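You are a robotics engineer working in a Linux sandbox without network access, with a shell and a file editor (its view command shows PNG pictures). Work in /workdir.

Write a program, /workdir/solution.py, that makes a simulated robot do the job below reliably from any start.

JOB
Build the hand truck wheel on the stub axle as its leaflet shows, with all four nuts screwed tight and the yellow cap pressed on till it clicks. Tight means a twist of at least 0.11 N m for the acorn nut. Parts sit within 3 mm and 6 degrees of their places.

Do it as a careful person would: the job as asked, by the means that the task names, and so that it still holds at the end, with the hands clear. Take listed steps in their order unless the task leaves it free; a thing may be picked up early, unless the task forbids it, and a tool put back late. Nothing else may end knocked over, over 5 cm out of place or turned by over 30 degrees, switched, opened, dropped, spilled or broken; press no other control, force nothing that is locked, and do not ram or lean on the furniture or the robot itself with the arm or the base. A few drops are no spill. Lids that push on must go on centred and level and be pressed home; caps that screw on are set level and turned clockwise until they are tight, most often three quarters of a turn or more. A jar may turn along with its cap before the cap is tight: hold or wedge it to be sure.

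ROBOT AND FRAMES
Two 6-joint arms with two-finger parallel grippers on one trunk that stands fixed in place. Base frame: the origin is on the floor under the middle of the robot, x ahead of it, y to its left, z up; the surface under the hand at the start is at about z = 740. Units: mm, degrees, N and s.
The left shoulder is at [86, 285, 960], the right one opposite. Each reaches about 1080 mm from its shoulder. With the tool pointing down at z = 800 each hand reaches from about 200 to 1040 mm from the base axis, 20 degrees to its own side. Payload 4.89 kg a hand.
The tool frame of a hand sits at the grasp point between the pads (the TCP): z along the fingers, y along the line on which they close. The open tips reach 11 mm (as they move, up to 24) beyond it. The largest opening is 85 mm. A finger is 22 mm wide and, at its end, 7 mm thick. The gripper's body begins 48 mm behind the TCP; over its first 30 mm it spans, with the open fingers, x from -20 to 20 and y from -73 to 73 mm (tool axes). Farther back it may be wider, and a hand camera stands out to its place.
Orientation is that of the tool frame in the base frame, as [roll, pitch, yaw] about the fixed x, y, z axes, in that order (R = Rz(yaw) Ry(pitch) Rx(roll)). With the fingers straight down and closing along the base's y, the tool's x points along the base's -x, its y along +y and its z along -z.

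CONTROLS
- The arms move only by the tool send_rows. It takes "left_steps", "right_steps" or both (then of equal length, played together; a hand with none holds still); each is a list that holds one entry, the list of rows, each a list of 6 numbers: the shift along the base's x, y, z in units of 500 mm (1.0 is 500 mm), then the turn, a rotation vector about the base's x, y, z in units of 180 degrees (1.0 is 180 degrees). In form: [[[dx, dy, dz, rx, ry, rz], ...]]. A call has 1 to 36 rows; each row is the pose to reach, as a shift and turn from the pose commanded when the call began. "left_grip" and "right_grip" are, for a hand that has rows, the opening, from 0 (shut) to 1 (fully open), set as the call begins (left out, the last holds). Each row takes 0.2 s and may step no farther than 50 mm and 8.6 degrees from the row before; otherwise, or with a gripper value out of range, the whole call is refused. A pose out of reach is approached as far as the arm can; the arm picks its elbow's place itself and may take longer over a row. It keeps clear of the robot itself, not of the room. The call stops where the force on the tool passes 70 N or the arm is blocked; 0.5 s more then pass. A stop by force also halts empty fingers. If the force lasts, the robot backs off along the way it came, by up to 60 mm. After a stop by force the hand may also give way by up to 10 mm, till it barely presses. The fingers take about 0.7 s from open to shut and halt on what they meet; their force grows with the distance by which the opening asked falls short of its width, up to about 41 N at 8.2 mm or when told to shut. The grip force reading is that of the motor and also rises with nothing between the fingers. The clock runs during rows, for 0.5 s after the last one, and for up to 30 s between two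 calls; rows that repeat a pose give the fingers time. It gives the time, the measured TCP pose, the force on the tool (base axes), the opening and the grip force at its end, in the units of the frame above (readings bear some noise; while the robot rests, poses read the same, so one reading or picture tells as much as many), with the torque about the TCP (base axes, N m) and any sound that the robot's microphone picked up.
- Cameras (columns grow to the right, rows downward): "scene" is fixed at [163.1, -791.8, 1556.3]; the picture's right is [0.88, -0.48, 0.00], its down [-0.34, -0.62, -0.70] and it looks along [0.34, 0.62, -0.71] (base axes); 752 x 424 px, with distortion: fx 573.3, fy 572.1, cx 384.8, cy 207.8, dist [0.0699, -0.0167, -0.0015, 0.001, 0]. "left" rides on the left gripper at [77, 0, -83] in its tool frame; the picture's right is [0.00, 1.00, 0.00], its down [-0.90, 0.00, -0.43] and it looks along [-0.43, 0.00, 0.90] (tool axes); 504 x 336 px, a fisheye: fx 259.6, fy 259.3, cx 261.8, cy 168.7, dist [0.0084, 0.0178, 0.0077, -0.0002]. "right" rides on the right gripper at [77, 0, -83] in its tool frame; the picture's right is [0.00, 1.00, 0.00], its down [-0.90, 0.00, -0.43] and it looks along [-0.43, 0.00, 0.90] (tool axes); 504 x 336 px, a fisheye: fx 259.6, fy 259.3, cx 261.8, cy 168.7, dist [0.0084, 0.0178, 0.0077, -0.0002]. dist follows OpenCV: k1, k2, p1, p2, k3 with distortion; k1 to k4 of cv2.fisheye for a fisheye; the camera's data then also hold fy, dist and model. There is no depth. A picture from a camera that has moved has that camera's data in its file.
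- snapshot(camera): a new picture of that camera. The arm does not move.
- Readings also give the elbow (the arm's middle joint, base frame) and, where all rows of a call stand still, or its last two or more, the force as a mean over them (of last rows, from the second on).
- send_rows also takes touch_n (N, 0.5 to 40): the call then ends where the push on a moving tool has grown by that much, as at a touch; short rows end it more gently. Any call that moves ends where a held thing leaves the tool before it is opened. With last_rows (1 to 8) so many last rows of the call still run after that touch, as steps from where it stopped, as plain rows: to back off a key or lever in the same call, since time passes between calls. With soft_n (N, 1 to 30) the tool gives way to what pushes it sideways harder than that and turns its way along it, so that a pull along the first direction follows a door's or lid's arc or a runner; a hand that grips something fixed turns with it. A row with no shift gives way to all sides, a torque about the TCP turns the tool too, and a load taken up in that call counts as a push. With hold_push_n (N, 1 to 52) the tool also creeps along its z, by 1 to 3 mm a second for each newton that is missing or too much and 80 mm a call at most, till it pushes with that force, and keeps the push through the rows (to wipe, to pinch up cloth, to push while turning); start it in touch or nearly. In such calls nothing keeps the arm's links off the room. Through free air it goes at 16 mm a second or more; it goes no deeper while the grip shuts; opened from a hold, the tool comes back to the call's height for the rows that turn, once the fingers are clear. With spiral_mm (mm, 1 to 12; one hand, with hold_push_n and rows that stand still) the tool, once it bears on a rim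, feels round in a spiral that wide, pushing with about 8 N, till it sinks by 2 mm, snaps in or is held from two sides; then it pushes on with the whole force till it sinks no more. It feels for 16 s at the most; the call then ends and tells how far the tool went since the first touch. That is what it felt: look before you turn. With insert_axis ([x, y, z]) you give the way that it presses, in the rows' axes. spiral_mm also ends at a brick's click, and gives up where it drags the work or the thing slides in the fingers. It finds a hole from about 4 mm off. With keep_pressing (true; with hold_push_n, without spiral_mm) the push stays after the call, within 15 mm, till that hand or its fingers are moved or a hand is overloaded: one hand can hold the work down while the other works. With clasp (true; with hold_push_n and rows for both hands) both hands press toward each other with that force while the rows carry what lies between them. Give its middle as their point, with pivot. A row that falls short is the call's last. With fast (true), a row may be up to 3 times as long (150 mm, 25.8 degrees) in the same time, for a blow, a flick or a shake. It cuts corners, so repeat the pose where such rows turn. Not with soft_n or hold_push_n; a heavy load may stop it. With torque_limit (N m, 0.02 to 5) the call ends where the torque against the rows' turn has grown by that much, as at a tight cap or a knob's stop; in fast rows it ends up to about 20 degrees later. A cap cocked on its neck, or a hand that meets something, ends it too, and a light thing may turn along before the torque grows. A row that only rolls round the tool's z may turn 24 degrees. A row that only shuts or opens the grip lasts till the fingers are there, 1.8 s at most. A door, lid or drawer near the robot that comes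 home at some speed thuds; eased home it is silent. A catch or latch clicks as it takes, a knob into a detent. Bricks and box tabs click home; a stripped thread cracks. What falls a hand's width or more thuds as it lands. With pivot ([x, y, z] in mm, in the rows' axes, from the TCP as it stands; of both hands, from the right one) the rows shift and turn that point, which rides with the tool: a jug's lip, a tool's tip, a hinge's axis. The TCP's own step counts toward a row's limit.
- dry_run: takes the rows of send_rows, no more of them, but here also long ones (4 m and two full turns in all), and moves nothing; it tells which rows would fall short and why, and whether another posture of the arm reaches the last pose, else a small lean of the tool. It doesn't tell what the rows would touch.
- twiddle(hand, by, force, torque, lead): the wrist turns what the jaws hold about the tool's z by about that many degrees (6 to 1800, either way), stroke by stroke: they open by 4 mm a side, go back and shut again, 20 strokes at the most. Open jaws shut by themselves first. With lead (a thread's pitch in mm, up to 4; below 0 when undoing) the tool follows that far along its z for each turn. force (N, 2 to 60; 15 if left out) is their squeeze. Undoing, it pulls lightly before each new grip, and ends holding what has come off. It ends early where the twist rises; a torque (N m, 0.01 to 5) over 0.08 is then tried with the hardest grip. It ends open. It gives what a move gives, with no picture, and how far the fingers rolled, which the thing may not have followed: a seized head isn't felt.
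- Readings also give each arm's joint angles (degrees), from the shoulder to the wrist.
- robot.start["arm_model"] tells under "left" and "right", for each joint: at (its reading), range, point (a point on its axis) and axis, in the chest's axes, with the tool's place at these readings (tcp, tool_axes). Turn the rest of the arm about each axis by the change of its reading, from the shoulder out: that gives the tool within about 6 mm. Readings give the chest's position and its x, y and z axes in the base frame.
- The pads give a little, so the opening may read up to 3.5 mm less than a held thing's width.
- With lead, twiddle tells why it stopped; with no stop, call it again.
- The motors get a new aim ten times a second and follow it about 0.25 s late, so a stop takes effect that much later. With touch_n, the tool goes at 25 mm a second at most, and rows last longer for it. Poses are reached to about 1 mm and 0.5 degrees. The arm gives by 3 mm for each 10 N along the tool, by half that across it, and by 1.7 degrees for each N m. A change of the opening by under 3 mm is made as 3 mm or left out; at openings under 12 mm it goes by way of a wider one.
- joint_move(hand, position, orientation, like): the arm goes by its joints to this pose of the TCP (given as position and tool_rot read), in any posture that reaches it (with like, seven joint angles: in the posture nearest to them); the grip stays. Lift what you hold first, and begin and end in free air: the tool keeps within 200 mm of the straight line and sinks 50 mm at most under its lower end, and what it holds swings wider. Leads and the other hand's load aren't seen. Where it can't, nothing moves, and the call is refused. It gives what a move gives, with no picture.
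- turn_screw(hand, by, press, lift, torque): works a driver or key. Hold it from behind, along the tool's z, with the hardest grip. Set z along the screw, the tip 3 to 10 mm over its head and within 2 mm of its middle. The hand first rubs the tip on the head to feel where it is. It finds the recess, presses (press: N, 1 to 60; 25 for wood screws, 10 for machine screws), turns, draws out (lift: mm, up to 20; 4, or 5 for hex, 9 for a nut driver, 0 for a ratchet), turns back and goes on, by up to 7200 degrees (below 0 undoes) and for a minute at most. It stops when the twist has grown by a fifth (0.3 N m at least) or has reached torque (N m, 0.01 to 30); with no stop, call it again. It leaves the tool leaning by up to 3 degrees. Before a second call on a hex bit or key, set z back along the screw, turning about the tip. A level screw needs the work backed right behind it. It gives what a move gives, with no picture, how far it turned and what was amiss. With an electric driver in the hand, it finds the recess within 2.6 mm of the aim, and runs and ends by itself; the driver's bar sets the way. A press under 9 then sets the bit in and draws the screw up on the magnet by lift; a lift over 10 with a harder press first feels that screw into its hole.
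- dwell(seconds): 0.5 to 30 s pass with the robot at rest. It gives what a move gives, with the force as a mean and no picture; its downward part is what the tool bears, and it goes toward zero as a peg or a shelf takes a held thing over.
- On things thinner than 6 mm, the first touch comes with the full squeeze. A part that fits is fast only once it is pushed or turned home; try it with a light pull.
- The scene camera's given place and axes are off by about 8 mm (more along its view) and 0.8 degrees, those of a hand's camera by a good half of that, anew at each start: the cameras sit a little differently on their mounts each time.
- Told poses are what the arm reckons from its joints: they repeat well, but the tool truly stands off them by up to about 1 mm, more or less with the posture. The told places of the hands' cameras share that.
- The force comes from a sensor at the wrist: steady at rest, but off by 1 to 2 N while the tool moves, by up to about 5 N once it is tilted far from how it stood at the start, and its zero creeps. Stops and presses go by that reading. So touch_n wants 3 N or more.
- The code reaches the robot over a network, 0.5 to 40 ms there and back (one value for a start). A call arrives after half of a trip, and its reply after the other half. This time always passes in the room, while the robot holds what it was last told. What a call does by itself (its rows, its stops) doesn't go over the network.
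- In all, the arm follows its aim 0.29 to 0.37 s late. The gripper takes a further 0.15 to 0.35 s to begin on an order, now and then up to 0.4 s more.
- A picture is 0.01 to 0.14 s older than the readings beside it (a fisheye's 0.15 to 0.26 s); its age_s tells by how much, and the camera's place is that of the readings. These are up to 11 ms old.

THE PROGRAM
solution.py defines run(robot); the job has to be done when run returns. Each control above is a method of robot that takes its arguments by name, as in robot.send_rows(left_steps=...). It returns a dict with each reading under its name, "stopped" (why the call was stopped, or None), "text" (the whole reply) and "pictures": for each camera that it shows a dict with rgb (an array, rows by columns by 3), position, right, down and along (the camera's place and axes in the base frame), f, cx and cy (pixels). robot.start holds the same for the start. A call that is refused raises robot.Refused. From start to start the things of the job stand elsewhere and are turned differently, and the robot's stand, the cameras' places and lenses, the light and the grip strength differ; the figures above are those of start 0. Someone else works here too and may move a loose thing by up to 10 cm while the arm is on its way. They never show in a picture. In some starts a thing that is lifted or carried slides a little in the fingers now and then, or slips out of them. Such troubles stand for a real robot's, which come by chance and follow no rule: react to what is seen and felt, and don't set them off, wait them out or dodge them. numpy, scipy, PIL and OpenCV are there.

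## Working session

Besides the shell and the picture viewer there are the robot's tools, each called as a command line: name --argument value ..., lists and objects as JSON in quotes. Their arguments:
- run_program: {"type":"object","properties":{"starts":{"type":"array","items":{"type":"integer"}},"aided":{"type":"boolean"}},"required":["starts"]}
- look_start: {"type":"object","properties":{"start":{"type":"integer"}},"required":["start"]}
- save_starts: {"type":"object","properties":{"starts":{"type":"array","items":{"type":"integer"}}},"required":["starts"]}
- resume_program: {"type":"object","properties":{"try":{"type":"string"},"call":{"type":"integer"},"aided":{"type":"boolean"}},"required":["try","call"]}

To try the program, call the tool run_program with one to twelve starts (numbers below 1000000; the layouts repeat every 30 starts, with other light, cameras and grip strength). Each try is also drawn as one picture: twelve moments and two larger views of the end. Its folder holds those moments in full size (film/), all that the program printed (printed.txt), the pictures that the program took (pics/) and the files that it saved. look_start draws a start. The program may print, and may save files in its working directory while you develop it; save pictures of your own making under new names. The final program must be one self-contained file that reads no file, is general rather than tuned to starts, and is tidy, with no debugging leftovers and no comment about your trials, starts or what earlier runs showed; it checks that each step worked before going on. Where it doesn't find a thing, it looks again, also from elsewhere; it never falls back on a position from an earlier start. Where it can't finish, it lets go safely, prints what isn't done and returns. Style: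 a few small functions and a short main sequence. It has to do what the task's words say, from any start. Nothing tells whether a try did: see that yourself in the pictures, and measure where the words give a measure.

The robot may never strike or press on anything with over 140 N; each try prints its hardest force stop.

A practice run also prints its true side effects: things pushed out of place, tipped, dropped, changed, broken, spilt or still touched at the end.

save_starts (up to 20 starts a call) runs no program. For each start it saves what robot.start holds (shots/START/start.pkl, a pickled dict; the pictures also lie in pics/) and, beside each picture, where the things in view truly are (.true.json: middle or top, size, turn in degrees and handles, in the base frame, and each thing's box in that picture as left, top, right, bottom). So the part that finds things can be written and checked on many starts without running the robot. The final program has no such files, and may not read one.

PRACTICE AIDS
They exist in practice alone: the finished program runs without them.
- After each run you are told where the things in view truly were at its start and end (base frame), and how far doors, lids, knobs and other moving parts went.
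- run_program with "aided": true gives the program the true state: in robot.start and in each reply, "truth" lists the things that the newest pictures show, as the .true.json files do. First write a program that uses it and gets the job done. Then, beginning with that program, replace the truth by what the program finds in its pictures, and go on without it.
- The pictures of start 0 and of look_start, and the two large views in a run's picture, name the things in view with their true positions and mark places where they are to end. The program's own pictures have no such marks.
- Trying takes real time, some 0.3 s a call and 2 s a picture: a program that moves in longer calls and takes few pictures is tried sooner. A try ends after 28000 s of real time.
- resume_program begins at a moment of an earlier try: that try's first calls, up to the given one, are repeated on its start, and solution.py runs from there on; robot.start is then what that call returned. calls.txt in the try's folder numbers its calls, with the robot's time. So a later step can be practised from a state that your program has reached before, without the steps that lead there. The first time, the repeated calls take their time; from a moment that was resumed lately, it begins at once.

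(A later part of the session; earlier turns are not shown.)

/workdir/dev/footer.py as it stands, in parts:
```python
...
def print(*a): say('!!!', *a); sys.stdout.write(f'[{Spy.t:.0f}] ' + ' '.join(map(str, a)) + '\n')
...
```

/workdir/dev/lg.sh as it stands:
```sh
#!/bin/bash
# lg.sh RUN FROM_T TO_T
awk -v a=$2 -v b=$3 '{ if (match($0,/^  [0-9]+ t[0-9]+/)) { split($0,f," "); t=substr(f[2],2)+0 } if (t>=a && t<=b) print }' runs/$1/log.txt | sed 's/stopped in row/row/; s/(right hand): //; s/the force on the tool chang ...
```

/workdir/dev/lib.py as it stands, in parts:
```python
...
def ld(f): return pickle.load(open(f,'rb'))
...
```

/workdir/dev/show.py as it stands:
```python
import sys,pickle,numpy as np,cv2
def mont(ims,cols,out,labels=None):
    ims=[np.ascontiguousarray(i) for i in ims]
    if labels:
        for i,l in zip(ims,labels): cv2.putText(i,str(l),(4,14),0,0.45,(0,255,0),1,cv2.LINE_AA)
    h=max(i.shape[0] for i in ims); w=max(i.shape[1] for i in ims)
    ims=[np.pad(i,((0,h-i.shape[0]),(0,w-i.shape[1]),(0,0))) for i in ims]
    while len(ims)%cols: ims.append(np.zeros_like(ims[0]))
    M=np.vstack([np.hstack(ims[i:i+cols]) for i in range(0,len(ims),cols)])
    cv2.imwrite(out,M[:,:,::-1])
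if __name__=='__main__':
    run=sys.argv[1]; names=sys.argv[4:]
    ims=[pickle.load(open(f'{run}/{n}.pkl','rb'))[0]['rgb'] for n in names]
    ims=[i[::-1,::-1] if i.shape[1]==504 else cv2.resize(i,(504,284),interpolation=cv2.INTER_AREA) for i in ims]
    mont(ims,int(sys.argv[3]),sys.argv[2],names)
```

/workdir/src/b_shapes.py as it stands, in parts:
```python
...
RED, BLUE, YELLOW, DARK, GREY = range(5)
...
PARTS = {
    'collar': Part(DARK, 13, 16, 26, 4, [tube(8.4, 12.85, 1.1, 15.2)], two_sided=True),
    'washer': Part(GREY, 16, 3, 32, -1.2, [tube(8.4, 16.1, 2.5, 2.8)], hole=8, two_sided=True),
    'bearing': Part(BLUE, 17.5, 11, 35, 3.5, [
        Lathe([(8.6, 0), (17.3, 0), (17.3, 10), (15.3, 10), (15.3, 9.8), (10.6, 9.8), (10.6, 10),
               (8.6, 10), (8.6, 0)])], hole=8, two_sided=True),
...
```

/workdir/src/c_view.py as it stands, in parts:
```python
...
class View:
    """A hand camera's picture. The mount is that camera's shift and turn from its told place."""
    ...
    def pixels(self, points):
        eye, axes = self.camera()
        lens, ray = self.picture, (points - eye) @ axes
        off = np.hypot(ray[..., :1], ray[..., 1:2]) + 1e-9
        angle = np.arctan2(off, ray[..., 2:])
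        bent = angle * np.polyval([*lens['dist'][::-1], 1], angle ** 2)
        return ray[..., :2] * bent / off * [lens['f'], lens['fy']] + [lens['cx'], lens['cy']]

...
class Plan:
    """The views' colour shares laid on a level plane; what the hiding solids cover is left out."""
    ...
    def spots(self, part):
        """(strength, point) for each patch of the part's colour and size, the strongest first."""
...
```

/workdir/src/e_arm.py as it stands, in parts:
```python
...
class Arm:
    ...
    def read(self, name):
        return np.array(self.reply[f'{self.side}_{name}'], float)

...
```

```bash
cd /workdir; dev/lg.sh 016_start30 868 1010 215 | grep -v -E 'go.travel|look_at|MEASURE|take.lower'
```

```text
  464 t871 r take.grip 1 {'grip': 0} p[531.1 276.6 770. ] F[ 1.8 -0.2 -0.8] Tz0.01 gap13.3   
 FIT aim #466 moved [0.12 1.12 0.88] turned [-1.85 -0.01 -0.01] len 121 sharp 1.83 nut c[ 594.49 -123.4   865.48] tilt 1.9 yaw 93.0 dir -84 | err [0.49 1.6  0.48] true tilt 1 yaw 1.0
 FIT find_wheel #466 moved [-0.12  0.11  0.  ] turned [0.   0.   0.17] len 75 sharp 0.83 (([565.35, -99.2 , 773.  ]), (3.5), ([564.0, -100.0, 799.0], 81.0))
  467 t876 r mount.aim 1  p[ 594.2 -126.5  882.8] F[ 1.7  0.5 -1. ] Tz0.04 gap13.3   
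  468 t879 r slip_on.lower 14 {'touch_n': 7} p[ 595.1 -126.7  854.9] F[ 1.4 -0.2  0.8] Tz0.02 gap13.3 row 11 TOUCH  
  469 t887 r mount.slip_on 1 {'hold_push_n': 10, 'spiral_mm': 4} p[ 599.1 -126.6  848.8] F[0.9 0.2 1.4] Tz0.05 gap13.3 row 1 it sank and bears again, or is held from two  
!!! the nut does not go on
  471 t892 r let_go.lower 5 {'touch_n': 4} p[ 605.4 -301.4  770. ] F[1.2 0.4 0. ] Tz0.05 gap13.3 row 5 TOUCH   
  472 t893 r let_go.grip 1 {'grip': 27} p[ 605.4 -301.5  770. ] F[ 0.8 -0.2 -0.4] Tz0.03 gap27.2   
EXAMINE nut [ 605.58 -299.37  752.44] 1.00
 FIT recognise #477 moved [-0.16  0.71  0.  ] turned [0.   0.   0.23] len 373 sharp 1.36 nut c[ 606.27 -299.54  751.5 ] tilt 0.0 yaw 30.5 dir -180 | err [ 1.27  0.46 -0.5 ] true tilt 0 yaw -1.0
TAKE nut [ 606.27 -299.54  751.5 ] aside=False
  480 t905 r take.grip 1 {'grip': 0} p[ 606.1 -299.7  769.6] F[ 1.6  0.3 -0.4] Tz0.03 gap12.7   
 FIT aim #482 moved [0.56 0.11 0.79] turned [-0.06  0.96 -0.01] len 119 sharp 1.83 nut c[ 594.48 -123.74  865.59] tilt 0.9 yaw 3.6 dir -164 | err [1.48 0.26 0.59] true tilt 0 yaw 33.0
 FIT find_wheel #482 moved [-0.15  0.18  0.  ] turned [0.   0.   0.86] len 75 sharp 0.67 (([565.32, -99.13, 773.  ]), (4.3), ([564.0, -100.0, 799.0], 83.0))
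  483 t910 r mount.aim 1  p[ 593.6 -124.1  881.5] F[ 1.5 -0.2 -1.4] Tz0.02 gap12.7   
  484 t912 r slip_on.lower 13 {'touch_n': 7} p[ 594.5 -124.2  854.6] F[ 1.4 -1.   0.8] Tz0.01 gap12.7 row 11 TOUCH  
  485 t919 r mount.slip_on 1 {'hold_push_n': 10, 'spiral_mm': 4} p[ 596.9 -123.7  848.7] F[0.5 0.2 0.8] Tz0.01 gap12.7 row 1 it sank and bears again, or is held from two  
!!! the nut does not go on
  487 t924 r let_go.lower 5 {'touch_n': 4} p[ 604.7 -299.6  769.8] F[ 1.4 -0.1 -0.7] Tz0.03 gap12.7 row 5 TOUCH   
  488 t925 r let_go.grip 1 {'grip': 27} p[ 604.6 -299.6  769.8] F[ 0.9 -0.3 -1. ] Tz0.02 gap27.2   
EXAMINE nut [ 605.6  -299.36  752.5 ] 1.00
 FIT recognise #493 moved [ 0.24 -0.4   0.  ] turned [0.   0.   0.16] len 365 sharp 1.23 nut c[ 605.21 -298.94  751.5 ] tilt 0.0 yaw 3.3 dir -180 | err [ 0.21  1.06 -0.5 ] true tilt 0 yaw 30.0
TAKE nut [ 605.21 -298.94  751.5 ] aside=False
  496 t937 r take.grip 1 {'grip': 0} p[ 605.9 -298.7  770. ] F[ 1.4  0.4 -0.8] Tz0.03 gap13.3   
 FIT aim #498 moved [0.66 0.37 0.93] turned [-0.33  2.09  0.  ] len 138 sharp 1.91 nut c[ 595.34 -123.3   865.62] tilt 2.2 yaw 4.3 dir -176 | err [1.34 0.7  0.62] true tilt 0 yaw 93.0
 FIT find_wheel #498 moved [0.03 0.07 0.  ] turned [0.   0.   2.15] len 75 sharp 0.65 (([565.5 , -99.24, 773.  ]), (6.5), ([564.0, -100.0, 799.0], 81.0))
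  499 t941 r mount.aim 1  p[ 593.4 -123.5  882. ] F[ 1.  -0.7 -1.1] Tz0.02 gap13.3   
  500 t944 r slip_on.lower 13 {'touch_n': 7} p[ 594.1 -123.4  849.5] F[1.8 1.1 0.3] Tz0.02 gap13.3 row 13 TOUCH  
  501 t961 r mount.slip_on 1 {'hold_push_n': 10, 'spiral_mm': 4} p[ 598.4 -117.2  848.1] F[ 2.2 -2.   8.2] Tz0.06 gap13.3   
!!! the nut does not go on
  503 t966 r let_go.lower 5 {'touch_n': 4} p[703.2  49.6 770.2] F[1.5 0.  0.3] Tz0.03 gap13.3 row 4 TOUCH   
  504 t967 r let_go.grip 1 {'grip': 27} p[703.2  49.6 770.2] F[ 2.1  0.1 -0.8] Tz0.04 gap27.2   
EXAMINE nut [704.79  50.77 752.68] 1.00
 FIT recognise #509 moved [-0.05  0.34  0.  ] turned [0.   0.   0.29] len 373 sharp 1.44 nut c[704.1   50.48 751.5 ] tilt 0.0 yaw 31.7 dir -180 | err [ 0.1   0.48 -0.5 ] true tilt 0 yaw 119.0
TAKE nut [704.1   50.48 751.5 ] aside=False
  512 t980 r take.grip 1 {'grip': 0} p[704.4  50.6 770.5] F[ 1.2  0.2 -0.4] Tz0.01 gap13.3   
 FIT aim #514 moved [0.32 0.47 0.34] turned [ 1.26  0.3  -0.  ] len 135 sharp 1.59 nut c[ 595.51 -122.38  864.83] tilt 1.3 yaw -83.4 dir 99 | err [ 0.51 -0.38 -0.17] true tilt 0 yaw 65.0
 FIT find_wheel #514 moved [ 0.58 -0.54  0.  ] turned [ 0.  0. -1.] len 75 sharp 0.80 (([566.05, -99.85, 773.  ]), (5.5), ([564.0, -100.0, 799.0], 83.0))
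  515 t984 r mount.aim 1  p[ 595.1 -123.8  883.3] F[ 1.2  0.5 -1.7] Tz0.0 gap13.3   
  516 t987 r slip_on.lower 13 {'touch_n': 7} p[ 595.7 -124.1  855.2] F[ 1.7 -0.3  1. ] Tz0.01 gap13.3 row 12 TOUCH  
  517 t993 r mount.slip_on 1 {'hold_push_n': 10, 'spiral_mm': 4} p[ 598.4 -122.   849.1] F[1.  0.2 0. ] Tz-0.02 gap13.3 row 1 it sank and bears again, or is held from two  
  518 t994 r persist.mount 2  p[ 596.  -125.   849.4] F[ 2.   0.4 -1.1] Tz0.03 gap13.3   
  519 t996 r screw_down.grip 1 {'grip': 21} p[ 595.9 -125.   849.4] F[ 1.   0.1 -1.4] Tz0.03 gap21.2   
  520 t996 r screw_down.screw_down 1  p[ 593.9 -126.5  847.2] F[0.5 0.6 6.3] Tz0.0 gap21.6   
  521 t999 r screw_down.spin 11  p[ 593.4 -126.7  845. ] F[ 1.6  0.7 -1.2] Tz0.0 gap21.2   
  522 t1005 r screw_down.grip 1 {'grip': 0} p[ 593.  -126.8  845.2] F[2.5 0.9 0.9] Tz-0.05 gap20.0   
!!! the nut is not between the fingers
EXAMINE nut [792.79  80.77 751.  ] 0.36
```

```bash
cd /workdir; dev/lg.sh 016_start34 1105 1176 215 | grep -v -E 'go.travel|look_at|MEASURE|take.lower'; echo; dev/lg.sh 016_start31 660 722 215 | grep -v -E 'go.travel|look_at|MEASURE|take.lower'
```

```text
 FIT aim #601 moved [0.13 0.41 0.44] turned [-1.59  0.07 -0.01] len 131 sharp 1.91 nut c[ 641.27 -225.87  864.84] tilt 1.6 yaw 88.9 dir -89 | err [0.27 0.13 0.84] true tilt 0 yaw 0.0
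 FIT find_wheel #601 moved [0.07 0.   0.  ] turned [0.   0.   1.39] len 66 sharp 0.67 (([ 614.98, -199.17,  773.  ]), (0.3), ([614.0, -200.0, 799.0], 81.0))
  602 t1107 r mount.aim 1  p[ 641.8 -227.7  882. ] F[-0.9  0.2 -0.6] Tz0.01 gap13.2   
  603 t1110 r slip_on.lower 13 {'touch_n': 7} p[ 642.4 -227.5  854.6] F[-1.3 -0.5  2.1] Tz0.0 gap13.2 row 12 TOUCH  
  604 t1127 r mount.slip_on 1 {'hold_push_n': 10, 'spiral_mm': 4} p[ 647.6 -227.1  848.5] F[-2.   0.4  1.8] Tz0.01 gap12.7 row 1 it sank and bears again, or is held from two  
!!! the nut does not go on
  606 t1132 r let_go.lower 5 {'touch_n': 4} p[ 505.1 -375.7  769.8] F[-1.1  0.3  0.4] Tz0.01 gap12.7 row 5 TOUCH   
  607 t1134 r let_go.grip 1 {'grip': 27} p[ 505.1 -375.7  769.8] F[-1.3  0.4  0.2] Tz0.01 gap27.6   
EXAMINE nut [ 505.06 -374.41  752.17] 1.00
 FIT recognise #612 moved [0.11 0.02 0.  ] turned [0.   0.   0.15] len 380 sharp 1.23 nut c[ 505.  -374.3  751.5] tilt 0.0 yaw 29.7 dir -180 | err [ 0.   0.7 -0.5] true tilt 0 yaw 0.0
TAKE nut [ 505.  -374.3  751.5] aside=False
  615 t1147 r take.grip 1 {'grip': 0} p[ 504.8 -374.   770.8] F[-1.5  0.   0.1] Tz0.02 gap13.2   
 FIT aim #617 moved [ 0.14 -0.16  0.27] turned [-1.47  0.05  0.  ] len 115 sharp 1.93 nut c[ 641.78 -225.9   864.57] tilt 1.3 yaw 90.4 dir -101 | err [-0.22  1.1  -0.43] true tilt 0 yaw 1.0
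 FIT find_wheel #617 moved [-0.21  0.31  0.  ] turned [0.   0.   2.84] len 65 sharp 0.62 (([ 614.71, -198.87,  773.  ]), (3.2), ([614.0, -199.0, 799.0], 81.0))
  618 t1151 r mount.aim 1  p[ 643.2 -224.8  883.6] F[-1.6 -0.7 -0.7] Tz0.0 gap13.2   
  619 t1154 r slip_on.lower 13 {'touch_n': 7} p[ 643.8 -225.   855.6] F[-1.2 -0.3  2.2] Tz0.02 gap13.2 row 12 TOUCH  
  620 t1165 r mount.slip_on 1 {'hold_push_n': 10, 'spiral_mm': 4} p[ 646.6 -222.8  848.1] F[-2.5  0.6  1.8] Tz0.0 gap12.7 row 1 it sank and bears again, or is held from two  
  621 t1166 r persist.mount 1  p[ 645.7 -224.5  848.6] F[-0.8  1.4  1. ] Tz-0.01 gap12.7   
  622 t1167 r screw_down.grip 1 {'grip': 21} p[ 645.7 -224.6  848.7] F[-1.4  0.2 -0.3] Tz0.01 gap21.6   
  623 t1168 r screw_down.screw_down 1  p[ 642.3 -225.8  846.9] F[-1.  -0.2  4.8] Tz0.02 gap22.3   
  624 t1169 r screw_down.spin 3  p[ 641.9 -225.7  846.4] F[-1.   0.6  0.6] Tz0.02 gap21.6   
  625 t1175 r screw_down.grip 1 {'grip': 0} p[ 642.  -226.   844.8] F[-1.5  0.2 -0.2] Tz0.01 gap19.9   
!!! the nut is not between the fingers
EXAMINE washer [ 784.92 -439.18  751.  ] 0.89

  378 t663 r mount.slip_on 1 {'hold_push_n': 10, 'spiral_mm': 4} p[578.1 -78.6 848.7] F[-0.5 -1.2  1.5] Tz-0.05 gap13.2 row 1 it sank and bears again, or is held from two  
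  379 t664 r persist.mount 2  p[581.8 -83.1 848.9] F[-1.6 -0.8 -0.3] Tz-0.01 gap13.2   
  380 t666 r screw_down.grip 1 {'grip': 21} p[581.7 -83.  849.4] F[-1.8 -0.8 -0.2] Tz-0.01 gap21.2   
  381 t666 r screw_down.screw_down 1  p[585.2 -79.3 848.3] F[-6.5 -0.7  8.4] Tz0.06 gap22.0   
  382 t667 r screw_down.spin 1  p[585.4 -79.4 848.2] F[-6.1 -1.1  8. ] Tz0.07 gap22.0   
  383 t669 r screw_down.grip 1 {'grip': 0} p[586.5 -79.3 847.9] F[-2.4 -0.9  6.8] Tz0.01 gap13.2   
  384 t670 r screw_down.spin 13 {'torque_limit': 0.08} p[585.9 -80.7 847.8] F[-1.  -1.1  0.2] Tz0.05 gap13.2 row 6 TORQUE
  385 t671 r screw_down.spin 1  p[585.3 -80.7 847.8] F[-1.2 -1.1 -0.2] Tz-0.02 gap13.2   
  386 t672 r screw_down.spin 1  p[585.3 -80.7 847.9] F[-1.5 -0.8  0. ] Tz-0.04 gap13.2   
  387 t673 r screw_down.spin 1  p[585.2 -80.7 847.9] F[-1.2 -1.1  0.5] Tz-0.02 gap13.2   
  388 t674 r screw_down.spin 1  p[585.2 -80.7 847.9] F[-1.6 -1.2 -0.4] Tz-0.01 gap13.2   
  389 t676 r screw_down.grip 1 {'grip': 21} p[585.2 -80.7 847.9] F[-1.5 -0.8 -0.2] Tz-0.01 gap21.2   
  390 t677 r screw_down.screw_down 1  p[585.6 -80.  845.3] F[-3.  -2.8  0.7] Tz0.02 gap21.6   
  391 t679 r screw_down.spin 6  p[585.9 -79.5 845.4] F[ 0.  -1.5  1.2] Tz-0.04 gap21.2   
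  392 t680 r screw_down.grip 1 {'grip': 0} p[585.7 -78.9 847.4] F[-1.1  0.1  4.2] Tz-0.05 gap14.0   
  393 t684 r screw_down.spin 13 {'torque_limit': 0.08} p[586.4 -79.  847.2] F[-0.6 -0.1  1.8] Tz0.0 gap13.6 row 11 TORQUE
  394 t685 r screw_down.spin 1  p[586.4 -79.2 847.3] F[-1.7 -1.3  2.7] Tz-0.03 gap13.6   
  395 t686 r screw_down.spin 1  p[586.4 -79.2 847.5] F[-1.  -0.8  0.6] Tz-0.04 gap13.6   
  396 t686 r screw_down.spin 1  p[586.2 -79.3 847.3] F[-1.6 -1.   2.4] Tz-0.04 gap13.6   
  397 t687 r screw_down.spin 1  p[586.2 -79.2 847.4] F[-0.9 -0.6  0.8] Tz-0.02 gap13.6   
  398 t689 r screw_down.grip 1 {'grip': 21} p[586.3 -79.2 846.4] F[-1.1 -0.8 -0.2] Tz-0.03 gap20.4   
  399 t690 r screw_down.screw_down 1  p[587.3 -79.8 844.7] F[-1.4 -1.  -0.1] Tz-0.02 gap20.4   
  400 t692 r screw_down.spin 8  p[586.6 -79.9 844.4] F[-1.  -0.6  0.2] Tz-0.04 gap20.8   
  401 t693 r screw_down.grip 1 {'grip': 0} p[586.6 -79.9 844.5] F[-0.9 -0.9  0.4] Tz-0.03 gap13.2   
  402 t697 r screw_down.spin 13 {'torque_limit': 0.08} p[586.7 -79.9 844.6] F[-1.3 -0.7 -0.4] Tz-0.02 gap13.2   
  403 t698 r screw_down.grip 1 {'grip': 21} p[586.7 -79.8 844.6] F[-1.4 -0.5 -0.2] Tz-0.04 gap21.2   
  404 t699 r screw_down.screw_down 1  p[586.7 -79.8 844.6] F[-1.3 -0.8 -0.3] Tz-0.04 gap21.2   
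  405 t703 r screw_down.spin 13  p[585.8 -79.5 845. ] F[-1.6 -0.7 -0.5] Tz-0.03 gap21.2   
  406 t704 r screw_down.grip 1 {'grip': 0} p[585.8 -79.4 844.9] F[-1.6 -0.9 -0.3] Tz-0.04 gap12.8   
  407 t708 r screw_down.spin 13 {'torque_limit': 0.08} p[585.9 -79.7 845. ] F[-1.2 -0.9  0.1] Tz-0.02 gap12.8   
  408 t710 r screw_down.grip 1 {'grip': 21} p[585.9 -79.7 845. ] F[-1.  -1.  -0.1] Tz-0.02 gap21.2   
  409 t711 r screw_down.screw_down 1  p[585.9 -79.7 845. ] F[-0.9 -0.8 -0.4] Tz-0.03 gap21.2   
  410 t714 r screw_down.spin 13  p[585.9 -79.6 845.1] F[-1.4 -0.5 -0.4] Tz-0.03 gap21.2   
  411 t716 r screw_down.grip 1 {'grip': 0} p[585.9 -79.6 845.1] F[-1.7 -0.6  0. ] Tz-0.02 gap12.8   
  412 t719 r screw_down.spin 13 {'torque_limit': 0.08} p[585.6 -79.8 845.2] F[-0.8 -0.6  0.1] Tz-0.04 gap12.8   
  413 t721 r screw_down.grip 1 {'grip': 21} p[585.6 -79.8 845.2] F[-1.  -1.1  0.1] Tz-0.04 gap21.2   
  414 t722 r screw_down.screw_down 1  p[585.6 -79.8 845.2] F[-1.3 -1.2  0.3] Tz-0.04 gap21.2   
```

```bash
cd /workdir; for r in 30 31 32 33 34 37 38 40 41 42; do echo == $r; grep -E 'SCREWED|FIT find_wheel' runs/016_start$r/log.txt | sed 's/np.float64//g; s/array//g; s/ FIT find_wheel//; s/moved.*len/len/; s/((\[[^]]*\]),//; s/(\[[^]]*\],//; s/[()]//g; s/\.[0-9]\{4,\}//' | tail -n +5 | tr '\n' '|' | tr -s ' '; echo; done; dev/lg.sh 016_start37 905 978 200 | grep -v -E 'go.travel|look_at|MEASURE|take.lower'
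```

```text
== 30
 #204 len 260 sharp 2.12 -0.3, 89.0| #224 len 261 sharp 2.35 -0.4, 89.0|SCREWED 2180| #279 len 194 sharp 1.87 -5.0, 85.0| #300 len 209 sharp 2.17 -4.0, 85.0|SCREWED 2179| #362 len 115 sharp 2.22 -7.2, 82.0| #383 len 142 sharp 2.34 -7.2, 82.0|SCREWED 2177| #445 len 71 sharp 1.09 3.3, 81.0| #466 len 75 sharp 0.83 3.5, 81.0| #482 len 75 sharp 0.67 4.3, 83.0| #498 len 75 sharp 0.65 6.5, 81.0| #514 len 75 sharp 0.80 5.5, 83.0|
== 31
 #238 len 256 sharp 2.34 0.2, 0.0| #247 len 265 sharp 2.10 -0.1, 0.0|SCREWED 2267| #355 len 185 sharp 0.92 -4.4, 75.0| #375 len 211 sharp 1.04 -8.4, 75.0|
== 32
 #171 len 269 sharp 2.15 -0.4, 0.0| #205 len 281 sharp 1.86 -0.6, 0.0|SCREWED 2184| #263 len 197 sharp 1.70 -8.1, 83.0| #287 len 216 sharp 2.07 -8.1, 83.0|SCREWED 2175| #345 len 139 sharp 2.26 -5.7, 84.0| #365 len 149 sharp 2.20 -5.9, 84.0|SCREWED 2182| #438 len 57 sharp 2.35 -6.9, 84.0| #520 len 79 sharp 2.47 -6.1, 84.0|SCREWED 2244|
== 33
 #200 len 274 sharp 1.72 0.1, 0.0| #240 len 286 sharp 1.73 -0.2, 0.0|SCREWED 2181| #296 len 196 sharp 1.69 -5.6, 85.0| #305 len 215 sharp 1.67 -5.3, 85.0|SCREWED 2179| #366 len 140 sharp 1.96 -6.8, 84.0| #394 len 162 sharp 1.70 -6.2, 84.0|SCREWED 2178| #453 len 82 sharp 2.00 -5.3, 86.0| #473 len 80 sharp 1.86 -5.2, 86.0|SCREWED 2177|
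== 34
 #274 len 260 sharp 2.28 -0.7, 89.0| #314 len 264 sharp 2.21 -0.3, 89.0|SCREWED 2182| #381 len 181 sharp 1.95 -5.2, 85.0| #428 len 210 sharp 2.28 -4.6, 85.0|SCREWED 2178| #490 len 129 sharp 1.97 -6.0, 83.0| #510 len 143 sharp 2.25 -6.5, 83.0|SCREWED 2182| #569 len 68 sharp 0.88 -1.1, 81.0| #601 len 66 sharp 0.67 0.3, 81.0| #617 len 65 sharp 0.62 3.2, 81.0|
== 37
 #195 len 264 sharp 2.30 -0.3, 0.0| #204 len 272 sharp 1.94 -0.5, 0.0|SCREWED 2179| #261 len 189 sharp 1.76 -3.8, 87.0| #281 len 211 sharp 1.98 -3.1, 87.0|SCREWED 2178| #337 len 125 sharp 2.53 -8.1, 82.0| #358 len 146 sharp 2.37 -7.9, 82.0|SCREWED 2179| #420 len 72 sharp 1.27 2.5, 81.0| #441 len 76 sharp 1.06 1.9, 81.0| #457 len 76 sharp 0.70 5.5, 80.0|SCREWED 125|
== 38
 #229 len 246 sharp 2.04 0.1, 0.0| #249 len 279 sharp 1.97 -0.1, 0.0|SCREWED 2183| #316 len 189 sharp 1.93 -4.5, 86.0| #337 len 202 sharp 2.20 -4.2, 86.0|SCREWED 2179| #403 len 120 sharp 2.46 -9.3, 81.0| #446 len 86 sharp 2.40 -9.6, 81.0|SCREWED 2174| #504 len 74 sharp 2.40 -5.9, 85.0| #588 len 72 sharp 1.76 -6.4, 85.0|SCREWED 2366|
== 40
 #163 len 245 sharp 1.93 0.1, 0.0| #183 len 288 sharp 1.82 -0.0, 0.0|SCREWED 2183| #240 len 187 sharp 1.84 -6.2, 84.0| #261 len 205 sharp 1.97 -6.1, 84.0|SCREWED 2176| #324 len 118 sharp 2.04 -4.8, 85.0| #344 len 149 sharp 2.26 -5.2, 85.0|SCREWED 2180| #410 len 67 sharp 2.13 -5.5, 84.0|
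== 41
 #174 len 259 sharp 2.35 -0.8, 89.0| #183 len 269 sharp 2.01 -0.9, 89.0|SCREWED 2183| #241 len 186 sharp 1.79 -5.2, 85.0| #261 len 207 sharp 2.11 -4.7, 85.0|SCREWED 2181| #318 len 123 sharp 2.43 -8.6, 81.0| #358 len 143 sharp 2.44 -8.9, 81.0|SCREWED 2176| #419 len 56 sharp 2.65 -6.9, 84.0| #439 len 75 sharp 1.97 -6.8, 84.0|SCREWED 2178|
== 42
 #184 len 262 sharp 2.55 -0.3, 0.0| #215 len 259 sharp 2.16 -0.4, 0.0|SCREWED 2182| #271 len 204 sharp 2.26 -5.5, 85.0| #345 len 209 sharp 2.25 -5.3, 85.0|SCREWED 2177| #403 len 138 sharp 2.67 -4.0, 86.0| #442 len 146 sharp 2.52 -4.2, 86.0|SCREWED 2180| #498 len 79 sharp 1.02 -0.1, 81.0|
  488 t905 r mount.aim 1  p[ 614.7 -149.2  874.4] F[ 0.1 -0.2  0.1] Tz-0.01 gap32.0   
  489 t908 r slip_on.lower 11 {'touch_n': 7} p[ 615.4 -149.3  842.8] F[ 0.  -0.5  2.6] Tz0.01 gap32.0   
  490 t909 r mount.grip 1 {'grip': 41} p[ 615.2 -149.3  842.1] F[0.  0.4 0.2] Tz0.0 gap40.8   
 FIT is_seated #493 moved [ 0.38 -0.17  0.87] turned [ 0.15  0.43 -0.01] len 305 sharp 1.84 washer c[ 616.17 -149.73  821.37] tilt 0.5 yaw -0.0 dir 161 | err [1.17 0.27 0.37] true tilt 0 yaw -90.0
==== mount (Step(kind='cap', seat=83, entry=98, ledge=0.0, stud=None),) call 493 t912 nut[652. 342.]0.26 collar[666. 332.]0.24 collar[892. 180.]0.23 collar[ 678. -184.]0.69 collar[ 818. -526.]0.18 col
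EXAMINE cap [754.88   0.78 751.  ] 1.00
 FIT recognise #497 moved [ 0.17 -0.21  0.  ] turned [0.   0.   0.06] len 290 sharp 1.80 cap c[756.01   0.84 751.  ] tilt 0.0 yaw 0.3 dir -180 | err [ 1.01 -0.16  0.  ] true tilt 0 yaw -17.0
TAKE cap [756.01   0.84 751.  ] aside=False
  500 t922 r take.grip 1 {'grip': 0} p[755.9   1.4 766.6] F[ 0.  -0.3  0.3] Tz-0.02 gap28.4   
 FIT aim #502 moved [ 0.24 -0.31  1.74] turned [-0.59  0.08  0.  ] len 121 sharp 2.27 cap c[ 616.3  -150.02  865.64] tilt 0.4 yaw -89.8 dir -134 | err [0.3  0.98 1.64] true tilt 0 yaw -18.0
  503 t927 r mount.aim 1  p[ 615.1 -149.6  877.6] F[ 0.4 -0.1 -0.3] Tz0.03 gap28.4   
  504 t930 r slip_on.lower 12 {'touch_n': 7} p[ 615.5 -149.5  851. ] F[-0.5 -0.1  1. ] Tz0.0 gap28.4 row 12 TOUCH  
  505 t935 r mount.slip_on 1 {'hold_push_n': 10, 'spiral_mm': 4} p[ 614.5 -149.6  850.9] F[1.4 1.  1.3] Tz0.0 gap28.0 row 1 it sank and bears again, or is held from two  
!!! the cap does not go on
  507 t940 r let_go.lower 5 {'touch_n': 4} p[ 505.2 -324.9  766.2] F[0.2 0.1 0.8] Tz0.01 gap28.0 row 5 TOUCH   
  508 t941 r let_go.grip 1 {'grip': 44} p[ 505.2 -324.8  766.2] F[ 0.1 -0.1  0.3] Tz0.01 gap44.0   
EXAMINE cap [ 505.63 -324.64  752.34] 1.00
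 FIT recognise #513 moved [ 0.12 -0.15  0.  ] turned [ 0.    0.   -0.11] len 289 sharp 1.92 cap c[ 506.1  -325.32  751.  ] tilt 0.0 yaw -0.2 dir -180 | err [ 1.1  -0.32  0.  ] true tilt 0 yaw 9.0
TAKE cap [ 506.1  -325.32  751.  ] aside=False
  516 t953 r take.grip 1 {'grip': 0} p[ 506.2 -325.8  767. ] F[0.  0.2 0.2] Tz0.03 gap29.6   
 FIT aim #518 moved [ 0.16 -0.35  1.23] turned [ 0.87  0.05 -0.  ] len 130 sharp 2.41 cap c[ 616.24 -149.8   865.33] tilt 1.3 yaw 90.0 dir 97 | err [0.24 0.2  1.33] true tilt 0 yaw 129.0
  519 t958 r mount.aim 1  p[ 615.3 -149.   879. ] F[-0.2 -0.2 -0.3] Tz-0.03 gap29.6   
  520 t962 r slip_on.lower 12 {'touch_n': 7} p[ 615.5 -148.8  851.6] F[0.  0.2 2.1] Tz0.0 gap29.6 row 12 TOUCH  
  521 t966 r mount.slip_on 1 {'hold_push_n': 10, 'spiral_mm': 4} p[ 615.3 -148.8  850.4] F[-0.2 -1.1  0.9] Tz0.03 gap29.6 row 1 it sank and bears again, or is held from two snap 
  522 t968 r press_home.lower 3 {'touch_n': 19} p[ 615.3 -148.8  850.4] F[ 0.  -0.3  1.1] Tz0.06 gap29.6 row 3 TOUCH   
  523 t969 r mount.grip 1 {'grip': 39} p[ 615.7 -148.2  850.3] F[ 0.1 -0.2  0.1] Tz0.01 gap39.6   
 FIT is_seated #526 moved [-0.09 -0.01  1.15] turned [-0.02 -0.02 -0.  ] len 154 sharp 2.41 cap c[ 615.68 -149.56  835.15] tilt 0.0 yaw -0.0 dir -42 | err [0.68 0.44 1.15] true tilt 0 yaw 129.0
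==== <lambda> () call 526 t972 nut[652. 342.]0.26 collar[666. 332.]0.24 collar[892. 180.]0.23 collar[ 678. -184.]0.69 collar[ 818. -526.]0.18 collar[812. 288.]0.43 collar[532.  -9.]0.27 collar[ 478. -
==== <lambda> () call 527 t976 nut[652. 342.]0.26 collar[666. 332.]0.24 collar[892. 180.]0.23 collar[ 678. -184.]0.69 collar[ 818. -526.]0.18 collar[812. 288.]0.43 collar[532.  -9.]0.27 collar[ 478. -
!!! The wheel is built.
```

```bash
cd /workdir; grep -h -B14 SCREWED runs/016_start3[034]/log.txt | grep -E 'spin|SCREWED' | sed 's/stopped in row/row/; s/(right hand): the torque grew.*/TORQUE/; s/screw_down.//' | cut -c1-120 | head -90
```

```text
  262 t470 r spin 3 {'torque_limit': 0.08} p[592.6 -73.4 844.9] F[-1.  -2.7 -1. ] Tz0.03 gap13.3   
  263 t479 r spin 36 {'torque_limit': 0.06} p[592.7 -72.5 844.3] F[-0.9 -2.1 -1.4] Tz0.03 gap13.3   
  264 t480 r spin 4 {'torque_limit': 0.06} p[592.8 -72.8 844.5] F[-0.5 -0.5 -1.1] Tz0.01 gap12.7   
  267 t485 r spin 13  p[593.2 -72.5 845. ] F[ 0.7  0.3 -1.6] Tz0.02 gap21.2   
  269 t490 r spin 36 {'torque_limit': 0.06} p[592.2 -72.9 845.1] F[-0.5  1.1 -2.1] Tz-0.08 gap12.7 row 13 TORQUE
  270 t490 r spin 1  p[593.2 -73.8 845.1] F[ 0.2  0.1 -1.2] Tz0.02 gap12.7   
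  271 t491 r spin 1  p[592.9 -73.5 845.1] F[ 2.2 -3.  -1.3] Tz0.12 gap12.7   
  272 t492 r spin 1  p[593.2 -74.  845.1] F[ 2.2 -2.8 -0.9] Tz0.11 gap12.7   
  273 t493 r spin 1  p[593.3 -74.2 845.1] F[ 2.5 -3.1 -1.2] Tz0.17 gap12.7   
  274 t494 r spin 1  p[593.3 -74.3 845.1] F[ 1.9 -4.8 -0.3] Tz0.18 gap12.7   
  275 t494 r spin 1  p[593.2 -74.7 845.3] F[ 2.9 -5.1 -0.4] Tz0.25 gap12.7   
SCREWED 2180.4584242168394
  347 t643 r spin 11  p[ 538.7 -124.9  845.2] F[1.  0.1 0.2] Tz0.01 gap21.2   
  349 t659 r spin 36 {'torque_limit': 0.06} p[ 538.1 -124.8  844.4] F[-2.  -3.  -0.6] Tz0.03 gap13.3   
  350 t661 r spin 5 {'torque_limit': 0.06} p[ 538.4 -124.7  844.3] F[ 0.2 -0.3 -1. ] Tz0.03 gap13.3 row 5 TORQUE
  351 t662 r spin 1  p[ 538.1 -124.3  844.2] F[ 0.8  0.4 -0.4] Tz0.06 gap13.3   
  352 t663 r spin 1  p[ 537.5 -124.   844. ] F[-1.1  1.5 -0.3] Tz0.1 gap13.3   
  353 t664 r spin 1  p[ 537.5 -124.1  843.9] F[-1.6  1.2 -0.6] Tz0.14 gap13.3   
  354 t664 r spin 1  p[ 537.4 -124.2  843.8] F[-2.1  2.8 -1.1] Tz0.17 gap13.3   
  355 t665 r spin 1  p[ 537.3 -124.   843.8] F[-2.1  2.9 -0.1] Tz0.17 gap13.3   
  356 t666 r spin 1  p[ 537.  -124.1  843.6] F[-3.1  2.6 -0.7] Tz0.2 gap13.3   
  357 t667 r spin 1  p[ 536.6 -123.8  843.5] F[-3.1  3.3 -0.3] Tz0.2 gap13.3   
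  358 t668 r spin 1  p[ 536.6 -123.8  843.6] F[-3.4  4.  -0.8] Tz0.24 gap13.3   
SCREWED 2179.790838151037
  430 t803 r spin 11  p[538.9 -71.6 844.9] F[ 1.1  0.3 -1.5] Tz0.02 gap21.2   
  432 t816 r spin 36 {'torque_limit': 0.06} p[539.5 -71.6 844.8] F[ 3.2 -1.6 -0.3] Tz0.04 gap12.7   
  433 t818 r spin 5 {'torque_limit': 0.06} p[539.7 -71.7 844.8] F[ 0.7  0.4 -1.2] Tz-0.03 gap12.7 row 5 TORQUE
  434 t819 r spin 1  p[540.1 -71.3 844.8] F[ 1.6  1.  -0.8] Tz0.07 gap12.7   
  435 t820 r spin 1  p[540.1 -71.5 844.8] F[2.  2.  0.6] Tz0.06 gap12.7   
  436 t821 r spin 1  p[540.3 -71.6 844.8] F[ 3.   1.6 -0.1] Tz0.11 gap12.7   
  437 t822 r spin 1  p[540.3 -71.3 844.6] F[3.6 3.2 0.3] Tz0.15 gap12.7   
  438 t823 r spin 1  p[540.1 -71.3 844.6] F[ 4.6  3.2 -1.2] Tz0.16 gap12.7   
  439 t824 r spin 1  p[540.4 -71.3 844.6] F[ 5.1  3.4 -1.2] Tz0.19 gap13.3   
  440 t824 r spin 1  p[540.5 -70.9 844.5] F[ 5.3  3.3 -1.3] Tz0.19 gap13.3   
  441 t825 r spin 1  p[540.9 -70.6 844.5] F[ 6.1  4.7 -0.8] Tz0.27 gap13.3   
SCREWED 2177.933415765558
  279 t496 r spin 36 {'torque_limit': 0.06} p[ 592.3 -124.   844.1] F[-1.  -0.7  0.1] Tz-0.02 gap12.8   
  280 t497 r spin 5 {'torque_limit': 0.06} p[ 592.2 -124.1  844.3] F[-0.2 -0.4 -0.1] Tz0.01 gap12.8   
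  283 t504 r spin 13  p[ 592.  -123.9  844.6] F[0.1 0.  0.3] Tz0.01 gap21.2   
  285 t508 r spin 36 {'torque_limit': 0.06} p[ 591.9 -123.6  844.6] F[-2.6  0.8  0.7] Tz-0.1 gap12.8 row 13 TORQUE
  286 t509 r spin 1  p[ 592.9 -124.3  844.5] F[-0.4 -0.1  0.2] Tz0.0 gap12.8   
  287 t510 r spin 1  p[ 593.2 -124.6  844.5] F[ 1.  -1.3  0.3] Tz0.05 gap12.8   
  288 t511 r spin 1  p[ 593.  -124.6  844.6] F[ 2.  -2.6  0.1] Tz0.13 gap12.8   
  289 t512 r spin 1  p[ 593.  -125.   844.5] F[ 1.2 -2.1  0.2] Tz0.1 gap12.8   
  290 t512 r spin 1  p[ 593.3 -125.1  844.5] F[ 2.5 -3.  -0.1] Tz0.17 gap12.8   
  291 t513 r spin 1  p[ 593.7 -125.3  844.5] F[ 2.1 -3.7 -0.1] Tz0.17 gap12.8   
  292 t514 r spin 1  p[ 593.6 -125.4  844.5] F[ 3.5 -4.6 -0.1] Tz0.24 gap13.2   
SCREWED 2181.6220479215663
  351 t622 r spin 11  p[ 537.4 -176.9  845.2] F[ 0.1 -0.3  0. ] Tz-0.01 gap21.2   
  353 t632 r spin 36 {'torque_limit': 0.06} p[ 537.7 -176.6  844.9] F[ 0.3 -1.6  0.1] Tz-0.04 gap12.8 row 24 TORQUE
  354 t633 r spin 1  p[ 537.4 -176.3  844.8] F[-0.6  0.1  0.1] Tz0.06 gap12.8   
  355 t634 r spin 1  p[ 537.2 -176.2  844.8] F[-0.7  0.2  0.3] Tz0.05 gap12.8   
  356 t634 r spin 1  p[ 537.  -176.   844.7] F[-1.1  0.9  0.1] Tz0.07 gap12.8   
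  357 t635 r spin 1  p[ 537.3 -176.   844.8] F[-1.1  0.1  0.2] Tz0.06 gap12.8   
  358 t636 r spin 1  p[ 537.2 -175.6  844.7] F[-2.8  2.5  0.2] Tz0.13 gap12.8   
  359 t637 r spin 1  p[ 537.  -175.6  844.6] F[-2.9  2.5  0.3] Tz0.16 gap13.2   
  360 t638 r spin 1  p[ 537.  -175.3  844.6] F[-3.1  2.2  0.3] Tz0.16 gap13.2   
  361 t639 r spin 1  p[ 536.5 -175.   844.6] F[-3.1  2.5  0. ] Tz0.14 gap13.2   
  362 t640 r spin 1  p[ 536.7 -175.1  844.6] F[-4.5  3.4  0.8] Tz0.22 gap13.2   
SCREWED 2179.879554983068
  437 t794 r spin 13  p[ 538.1 -124.2  845.7] F[-0.2 -0.3 -0.2] Tz-0.01 gap21.2   
  439 t799 r spin 36 {'torque_limit': 0.06} p[ 538.3 -124.5  845.6] F[-1.1 -0.6 -0.1] Tz-0.05 gap12.8 row 11 TORQUE
  440 t800 r spin 1  p[ 538.5 -124.2  845.6] F[-0.1  0.5 -0.5] Tz0.02 gap12.8   
  441 t801 r spin 1  p[ 539.1 -124.   845.4] F[ 0.1 -0.1 -0.5] Tz0.03 gap12.8   
  442 t802 r spin 1  p[ 539.  -124.4  845.4] F[0.7 1.1 0. ] Tz0.05 gap12.8   
  443 t802 r spin 1  p[ 539.5 -123.8  845.5] F[ 0.8  1.1 -0.4] Tz0.07 gap12.8   
  444 t803 r spin 1  p[ 539.1 -124.3  845.5] F[1.7 2.2 0.1] Tz0.12 gap12.8   
  445 t804 r spin 1  p[ 539.5 -123.8  845.6] F[ 1.5  1.9 -0.5] Tz0.12 gap13.2   
  446 t805 r spin 1  p[ 539.5 -123.8  845.6] F[ 2.4  2.6 -0.1] Tz0.16 gap13.2   
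  447 t806 r spin 1  p[ 539.7 -123.6  845.6] F[ 2.8  2.9 -0.2] Tz0.16 gap13.2   
  448 t807 r spin 1  p[ 540.  -123.3  845.6] F[2.9 3.  0. ] Tz0.19 gap13.2   
  449 t808 r spin 1  p[ 540.  -123.4  845.7] F[ 4.   4.7 -0.5] Tz0.24 gap13.2   
SCREWED 2178.535368964625
  512 t931 r spin 36 {'torque_limit': 0.06} p[ 591.9 -177.5  844.5] F[-1.2 -0.8 -0.2] Tz0.02 gap12.8   
  513 t932 r spin 5 {'torque_limit': 0.06} p[ 591.9 -177.7  844.6] F[-1.5 -0.3  0. ] Tz0.02 gap13.2   
  516 t939 r spin 13  p[ 592.7 -177.   844.9] F[-0.7 -0.6 -0.2] Tz-0.01 gap21.2   
  518 t943 r spin 36 {'torque_limit': 0.06} p[ 592.5 -177.1  844.6] F[ 0.2  0.8 -0.4] Tz-0.07 gap12.8 row 12 TORQUE
  519 t944 r spin 1  p[ 592.  -177.8  844.4] F[-1.1 -0.9  0. ] Tz0.07 gap12.8   
  520 t944 r spin 1  p[ 591.6 -178.1  844.4] F[-2.7 -2.2 -0.1] Tz0.09 gap12.8   
  521 t945 r spin 1  p[ 591.6 -178.   844.4] F[-2.4 -2.7  0.2] Tz0.12 gap12.8   
  522 t946 r spin 1  p[ 591.6 -177.9  844.4] F[-3.1 -3.4  0.2] Tz0.14 gap12.8   
  523 t947 r spin 1  p[ 591.5 -178.3  844.3] F[-3.6 -3.5  0.6] Tz0.19 gap12.8   
  524 t948 r spin 1  p[ 591.1 -178.4  844.4] F[-3.7 -3.5  0.4] Tz0.18 gap12.8   
  525 t949 r spin 1  p[ 590.7 -178.6  844.4] F[-5.1 -5.4  0.9] Tz0.27 gap13.2   
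SCREWED 2177.22207120534
  364 t657 r spin 5 {'torque_limit': 0.06} p[ 641.7 -172.7  844.9] F[-2.4 -2.6  0. ] Tz0.05 gap13.2   
  367 t662 r spin 11  p[ 641.7 -172.3  845. ] F[-1.1  0.4  0.4] Tz0.0 gap21.1   
  369 t665 r spin 36 {'torque_limit': 0.06} p[ 641.4 -172.2  845.1] F[-2.2  1.   0. ] Tz-0.06 gap13.2 row 3 TORQUE
  370 t666 r spin 1  p[ 641.9 -172.8  845.1] F[-0.7  0.   0. ] Tz0.08 gap13.2   
  371 t667 r spin 1  p[ 642.4 -173.   844.7] F[ 0.2 -0.7  0.1] Tz0.09 gap13.2   
```

```bash
cd /workdir; cat > dev/stat.py <<'E'
import re,sys,glob,collections
rows=collections.defaultdict(list)
for f in sorted(glob.glob(f'runs/{sys.argv[1]}_start*/log.txt')):
    kind=None; L=open(f).read().split('\n'); s=f.split('start')[1].split('/')[0]
    for i,l in enumerate(L):
        m=re.match(r"==== mount \(Step\(kind='(\w+)', seat=([\d.]+)",l)
        if m: kind=m[1]+m[2]
        m=re.match(r" FIT aim .*c\[(.*?)\].*err \[(.*?)\]",l)
        if m: c=[float(x) for x in m[1].split()]; e=[float(x) for x in m[2].split()]; z0=float(re.search(r'p\[(.*?)\]',next(x for x in L[i::-1] if ' p[' in x))[1].split()[2])
        if 'slip_on.lower' in l:
            z=lambda l: c[2]-e[2]-z0+float(re.search(r'p\[(.*?)\]',l)[1].split()[2])
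            t=lambda l:int(re.search(r' t(\d+)',l)[1])
            r=f"{z(l):.0f}"+('T' if 'changed' in l else '')
            if 'spiral' in L[i+1]: r+=f">{z(L[i+1]):.0f}({t(L[i+1])-t(l)}s)"
            rows[kind].append(r)
for k,v in rows.items(): print(k,' '.join(v))
E
python3 dev/stat.py 016; for k in collar washer bearing hub sleeve tire rim nut cap; do echo -n "$k seated: "; grep -h "FIT is_seated" runs/016_start*/log.txt | grep " $k c" | sed 's/.*moved \[\([^]]*\)\].*sharp \([0-9.]*\).*\] tilt \([0-9.]*\) yaw.*/\1 \2 \3/' | awk '{printf "%.1f/%.1f/s%.1f/t%.0f ", sqrt($1*$1+$2*$2), $3, $4, $5}'; echo; done
```

```text
collar14 770 772 771 771 772 772 771 772 770 772 843T>769(7s)
washer30 788T>772(20s) 772 772 772 772 772 772 771 771 772T>772(6s) 771T
bearing33 778 778 778 778 779 778 778 778 779 778T 779
hub33 800 799 799 799 799 799 798 799 800 799 799
sleeve44 824 823 824 823 823 823 823 824T 824 824 822
bearing68 822T 821 821 821 821 822 839T>820(19s) 840T>821(10s) 822T 820
tire29 801 802 802 800 802 801 801 801 801 801
rim67 813T 814 813 813 813 813T 813 816T>813(9s) 813 813
nut69.5 829T 829T 829 837T>831(8s) 837T>831(7s) 831T>830(17s) 837T>831(6s) 829 836T>830(10s) 829 828T 835T>826(18s) 828 828 830 829 829 828 828 828T 836T>830(17s) 837T>830(11s) 828 829T 829 836T>831(7s) 831T>827(17s) 829 829 828 829 829 829T 829 828 829 829 829 829 829 828
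washer79 836T>823(8s) 820 822 822 822T
cap83 845T>834(2s) 835T>834(2s) 836T>835(5s) 836T>834(4s) 845T>834(3s) 836T>834(4s)
collar seated: 0.5/0.4/s1.3/t1 0.2/0.0/s1.2/t1 0.5/-0.2/s1.3/t0 0.1/0.1/s1.2/t1 0.4/0.4/s1.3/t0 0.1/0.4/s1.4/t0 0.2/0.1/s1.4/t1 0.3/0.6/s1.3/t1 0.2/0.2/s1.3/t1 0.2/1.0/s1.6/t1 0.6/-0.1/s1.3/t1 
washer seated: 0.5/0.1/s1.9/t0 0.2/0.2/s2.1/t1 0.5/0.1/s2.0/t0 0.7/0.0/s2.0/t1 0.6/0.2/s1.5/t0 0.5/1.3/s1.5/t1 0.8/0.1/s1.9/t0 0.5/0.5/s1.9/t0 0.4/0.9/s1.8/t0 0.6/-0.5/s2.5/t0 0.6/1.4/s2.1/t1 0.3/0.7/s1.9/t0 0.1/0.1/s1.8/t0 1.3/1.4/s2.2/t1 0.4/0.7/s2.1/t0 0.5/0.3/s2.1/t0 
bearing seated: 0.6/-0.6/s1.5/t1 0.8/1.8/s1.7/t4 0.7/-0.9/s2.0/t0 0.3/3.6/s1.6/t4 0.0/-0.4/s1.6/t0 1.0/2.0/s1.7/t4 0.5/-0.5/s1.4/t1 0.7/1.1/s1.5/t3 0.1/-1.6/s1.5/t0 0.5/1.7/s1.6/t4 0.1/-0.4/s1.7/t1 0.1/2.4/s1.6/t4 0.2/-0.5/s1.7/t1 1.1/1.9/s2.2/t4 0.3/0.5/s1.7/t1 0.2/-0.8/s1.6/t1 0.4/2.5/s1.5/t5 0.5/-0.5/s2.3/t1 0.6/3.3/s1.6/t4 0.1/-0.5/s1.8/t1 0.9/2.3/s1.6/t4 
hub seated: 0.6/-0.2/s1.7/t0 0.3/-1.3/s1.7/t0 0.7/-0.7/s1.8/t0 0.3/-1.1/s1.5/t0 0.3/-0.6/s1.8/t1 0.1/-0.8/s1.9/t0 0.6/-0.3/s1.8/t0 0.3/-1.1/s1.8/t0 0.5/-0.6/s1.8/t0 0.0/-0.3/s1.8/t1 0.6/-0.5/s1.9/t0 
sleeve seated: 0.4/-0.3/s1.5/t2 0.5/-0.8/s1.2/t1 0.7/1.6/s1.5/t1 0.3/0.3/s1.1/t0 0.4/-0.2/s1.4/t1 0.6/1.3/s1.4/t0 0.6/0.9/s2.0/t1 0.5/1.5/s1.4/t1 0.3/0.9/s2.0/t1 0.5/0.2/s1.3/t2 0.6/1.2/s1.4/t2 
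tire seated: 1.6/-0.8/s2.1/t1 0.7/-1.4/s2.0/t1 0.7/-0.1/s2.2/t1 1.1/-1.3/s1.7/t1 0.5/-0.3/s2.1/t1 1.4/-0.4/s2.5/t1 0.9/0.0/s2.4/t1 0.9/-0.7/s2.2/t1 1.0/0.3/s2.3/t1 1.3/-0.6/s2.3/t1 
rim seated: 0.8/1.1/s1.9/t0 0.3/1.4/s1.8/t0 0.2/1.3/s2.0/t0 0.2/1.3/s1.6/t0 0.4/1.2/s1.9/t0 0.1/1.2/s2.2/t0 0.9/0.9/s2.2/t0 0.7/1.0/s1.9/t0 0.3/1.2/s2.1/t0 0.2/1.3/s2.1/t0 
nut seated: 1.2/-1.4/s1.3/t1 1.6/-2.6/s1.3/t1 2.0/-2.7/s1.4/t2 1.6/1.3/s1.0/t1 2.3/-2.8/s1.5/t1 1.8/3.4/s1.6/t1 2.1/-1.5/s1.4/t3 1.9/-2.7/s1.5/t2 1.8/-1.5/s1.3/t1 0.5/-1.2/s1.4/t1 1.0/3.2/s1.4/t1 0.9/-0.7/s1.4/t1 1.3/-1.2/s1.3/t1 1.1/2.0/s1.6/t1 2.2/4.5/s1.7/t2 1.4/-0.7/s1.7/t1 2.1/5.0/s1.6/t1 2.0/-3.6/s1.5/t2 0.3/3.4/s1.8/t2 1.5/-2.1/s1.5/t1 1.0/-2.1/s1.2/t1 0.6/2.7/s1.6/t1 2.5/3.1/s1.6/t2 2.1/-2.1/s1.5/t1 1.7/-0.6/s1.5/t1 2.1/3.5/s1.7/t2 1.4/-1.7/s1.5/t1 2.4/4.4/s1.7/t2 1.7/-3.1/s1.6/t2 0.8/-4.4/s1.4/t1 1.8/-0.6/s1.6/t1 0.6/1.9/s1.6/t1 3.0/4.6/s1.8/t2 
cap seated: 0.3/1.7/s2.4/t0 0.2/1.6/s2.0/t0 0.1/1.1/s2.4/t0 0.5/1.4/s2.6/t0 0.4/1.8/s2.5/t0 
```

```bash
cd /workdir; cat >> dev/lib.py <<'E'
from PIL import Image
def looks(run): return ld(f'/workdir/runs/{run}/looks.pkl')
def view_of(run, L, mount=None):
    f=glob.glob(f'/workdir/runs/{run}/pics/*_{L["side"]}.png'); f=[x for x in f if int(os.path.basename(x).split('_')[0])==L['n']]
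    p=dict(L['picture']); p['rgb']=np.array(Image.open(f[0]).convert('RGB'))
    v=View(p,(L['mount'] if mount is None else mount).copy(),*L['pose'],L['gap']); v.n=L['n']; return v
def mounts(run): 
    s=ld(f'/workdir/runs/{run}/states.pkl'); s=s[min(s)]; return dict(right=s['arms'][0][0],left=s['arms'][1][0]),s
E
ls runs/016_start39/pics | head -30 | tr '\n' ' '; cat > dev/t_b.py <<'E'
exec(open('/workdir/dev/lib.py').read())
ims=[]
for run,at in [('016_start39',(470,-327)),('016_start30',(875,-421))]:
    M,s=mounts(run); Ls=[L for L in looks(run) if 'overview' in L['who']][:6]
    vs=[view_of(run,L,M[L['side']]) for L in Ls]; c=np.array([*at,751.])
    P=Plan(vs,c,40)
    print(run,[(k,[round(float(a),2) for a,_ in P.spots(PARTS[k])]) for k in ('bearing','washer','nut')])
    ims+=[cv2.resize(np.uint8(P.colours[...,[GREY,DARK,BLUE]]*255),(240,240),interpolation=0)]
    for v in vs[2:]:
        q=v.pixels(c); ims.append(cv2.resize(cv2.getRectSubPix(v.picture['rgb'],(60,60),tuple(map(float,np.clip(q,0,[503,335])))),(240,240),interpolation=cv2.INTER_CUBIC))
Image.fromarray(np.vstack([np.hstack(ims[:5]),np.hstack(ims[5:])])).save('/workdir/out/b.png')
E
python3 dev/t_b.py
```

```text
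000_left.json 000_left.png 000_right.json 000_right.png 000_scene.json 000_scene.png 003_right.json 003_right.png 008_left.json 008_left.png 010_left.json 010_left.png 014_right.json 014_right.png 016_right.json 016_right.png 019_right.json 019_right.png 021_right.json 021_right.png 024_right.json 024_right.png 026_right.json 026_right.png 028_right.json 028_right.png 031_right.json 031_right.png 033_right.json 033_right.png Traceback (most recent call last):
  File "/workdir/dev/t_b.py", line 5, in <module>
    vs=[view_of(run,L,M[L['side']]) for L in Ls]; c=np.array([*at,751.])
        ~~~~~~~^^^^^^^^^^^^^^^^^^^^
  File "<string>", line 43, in view_of
IndexError: list index out of range
```

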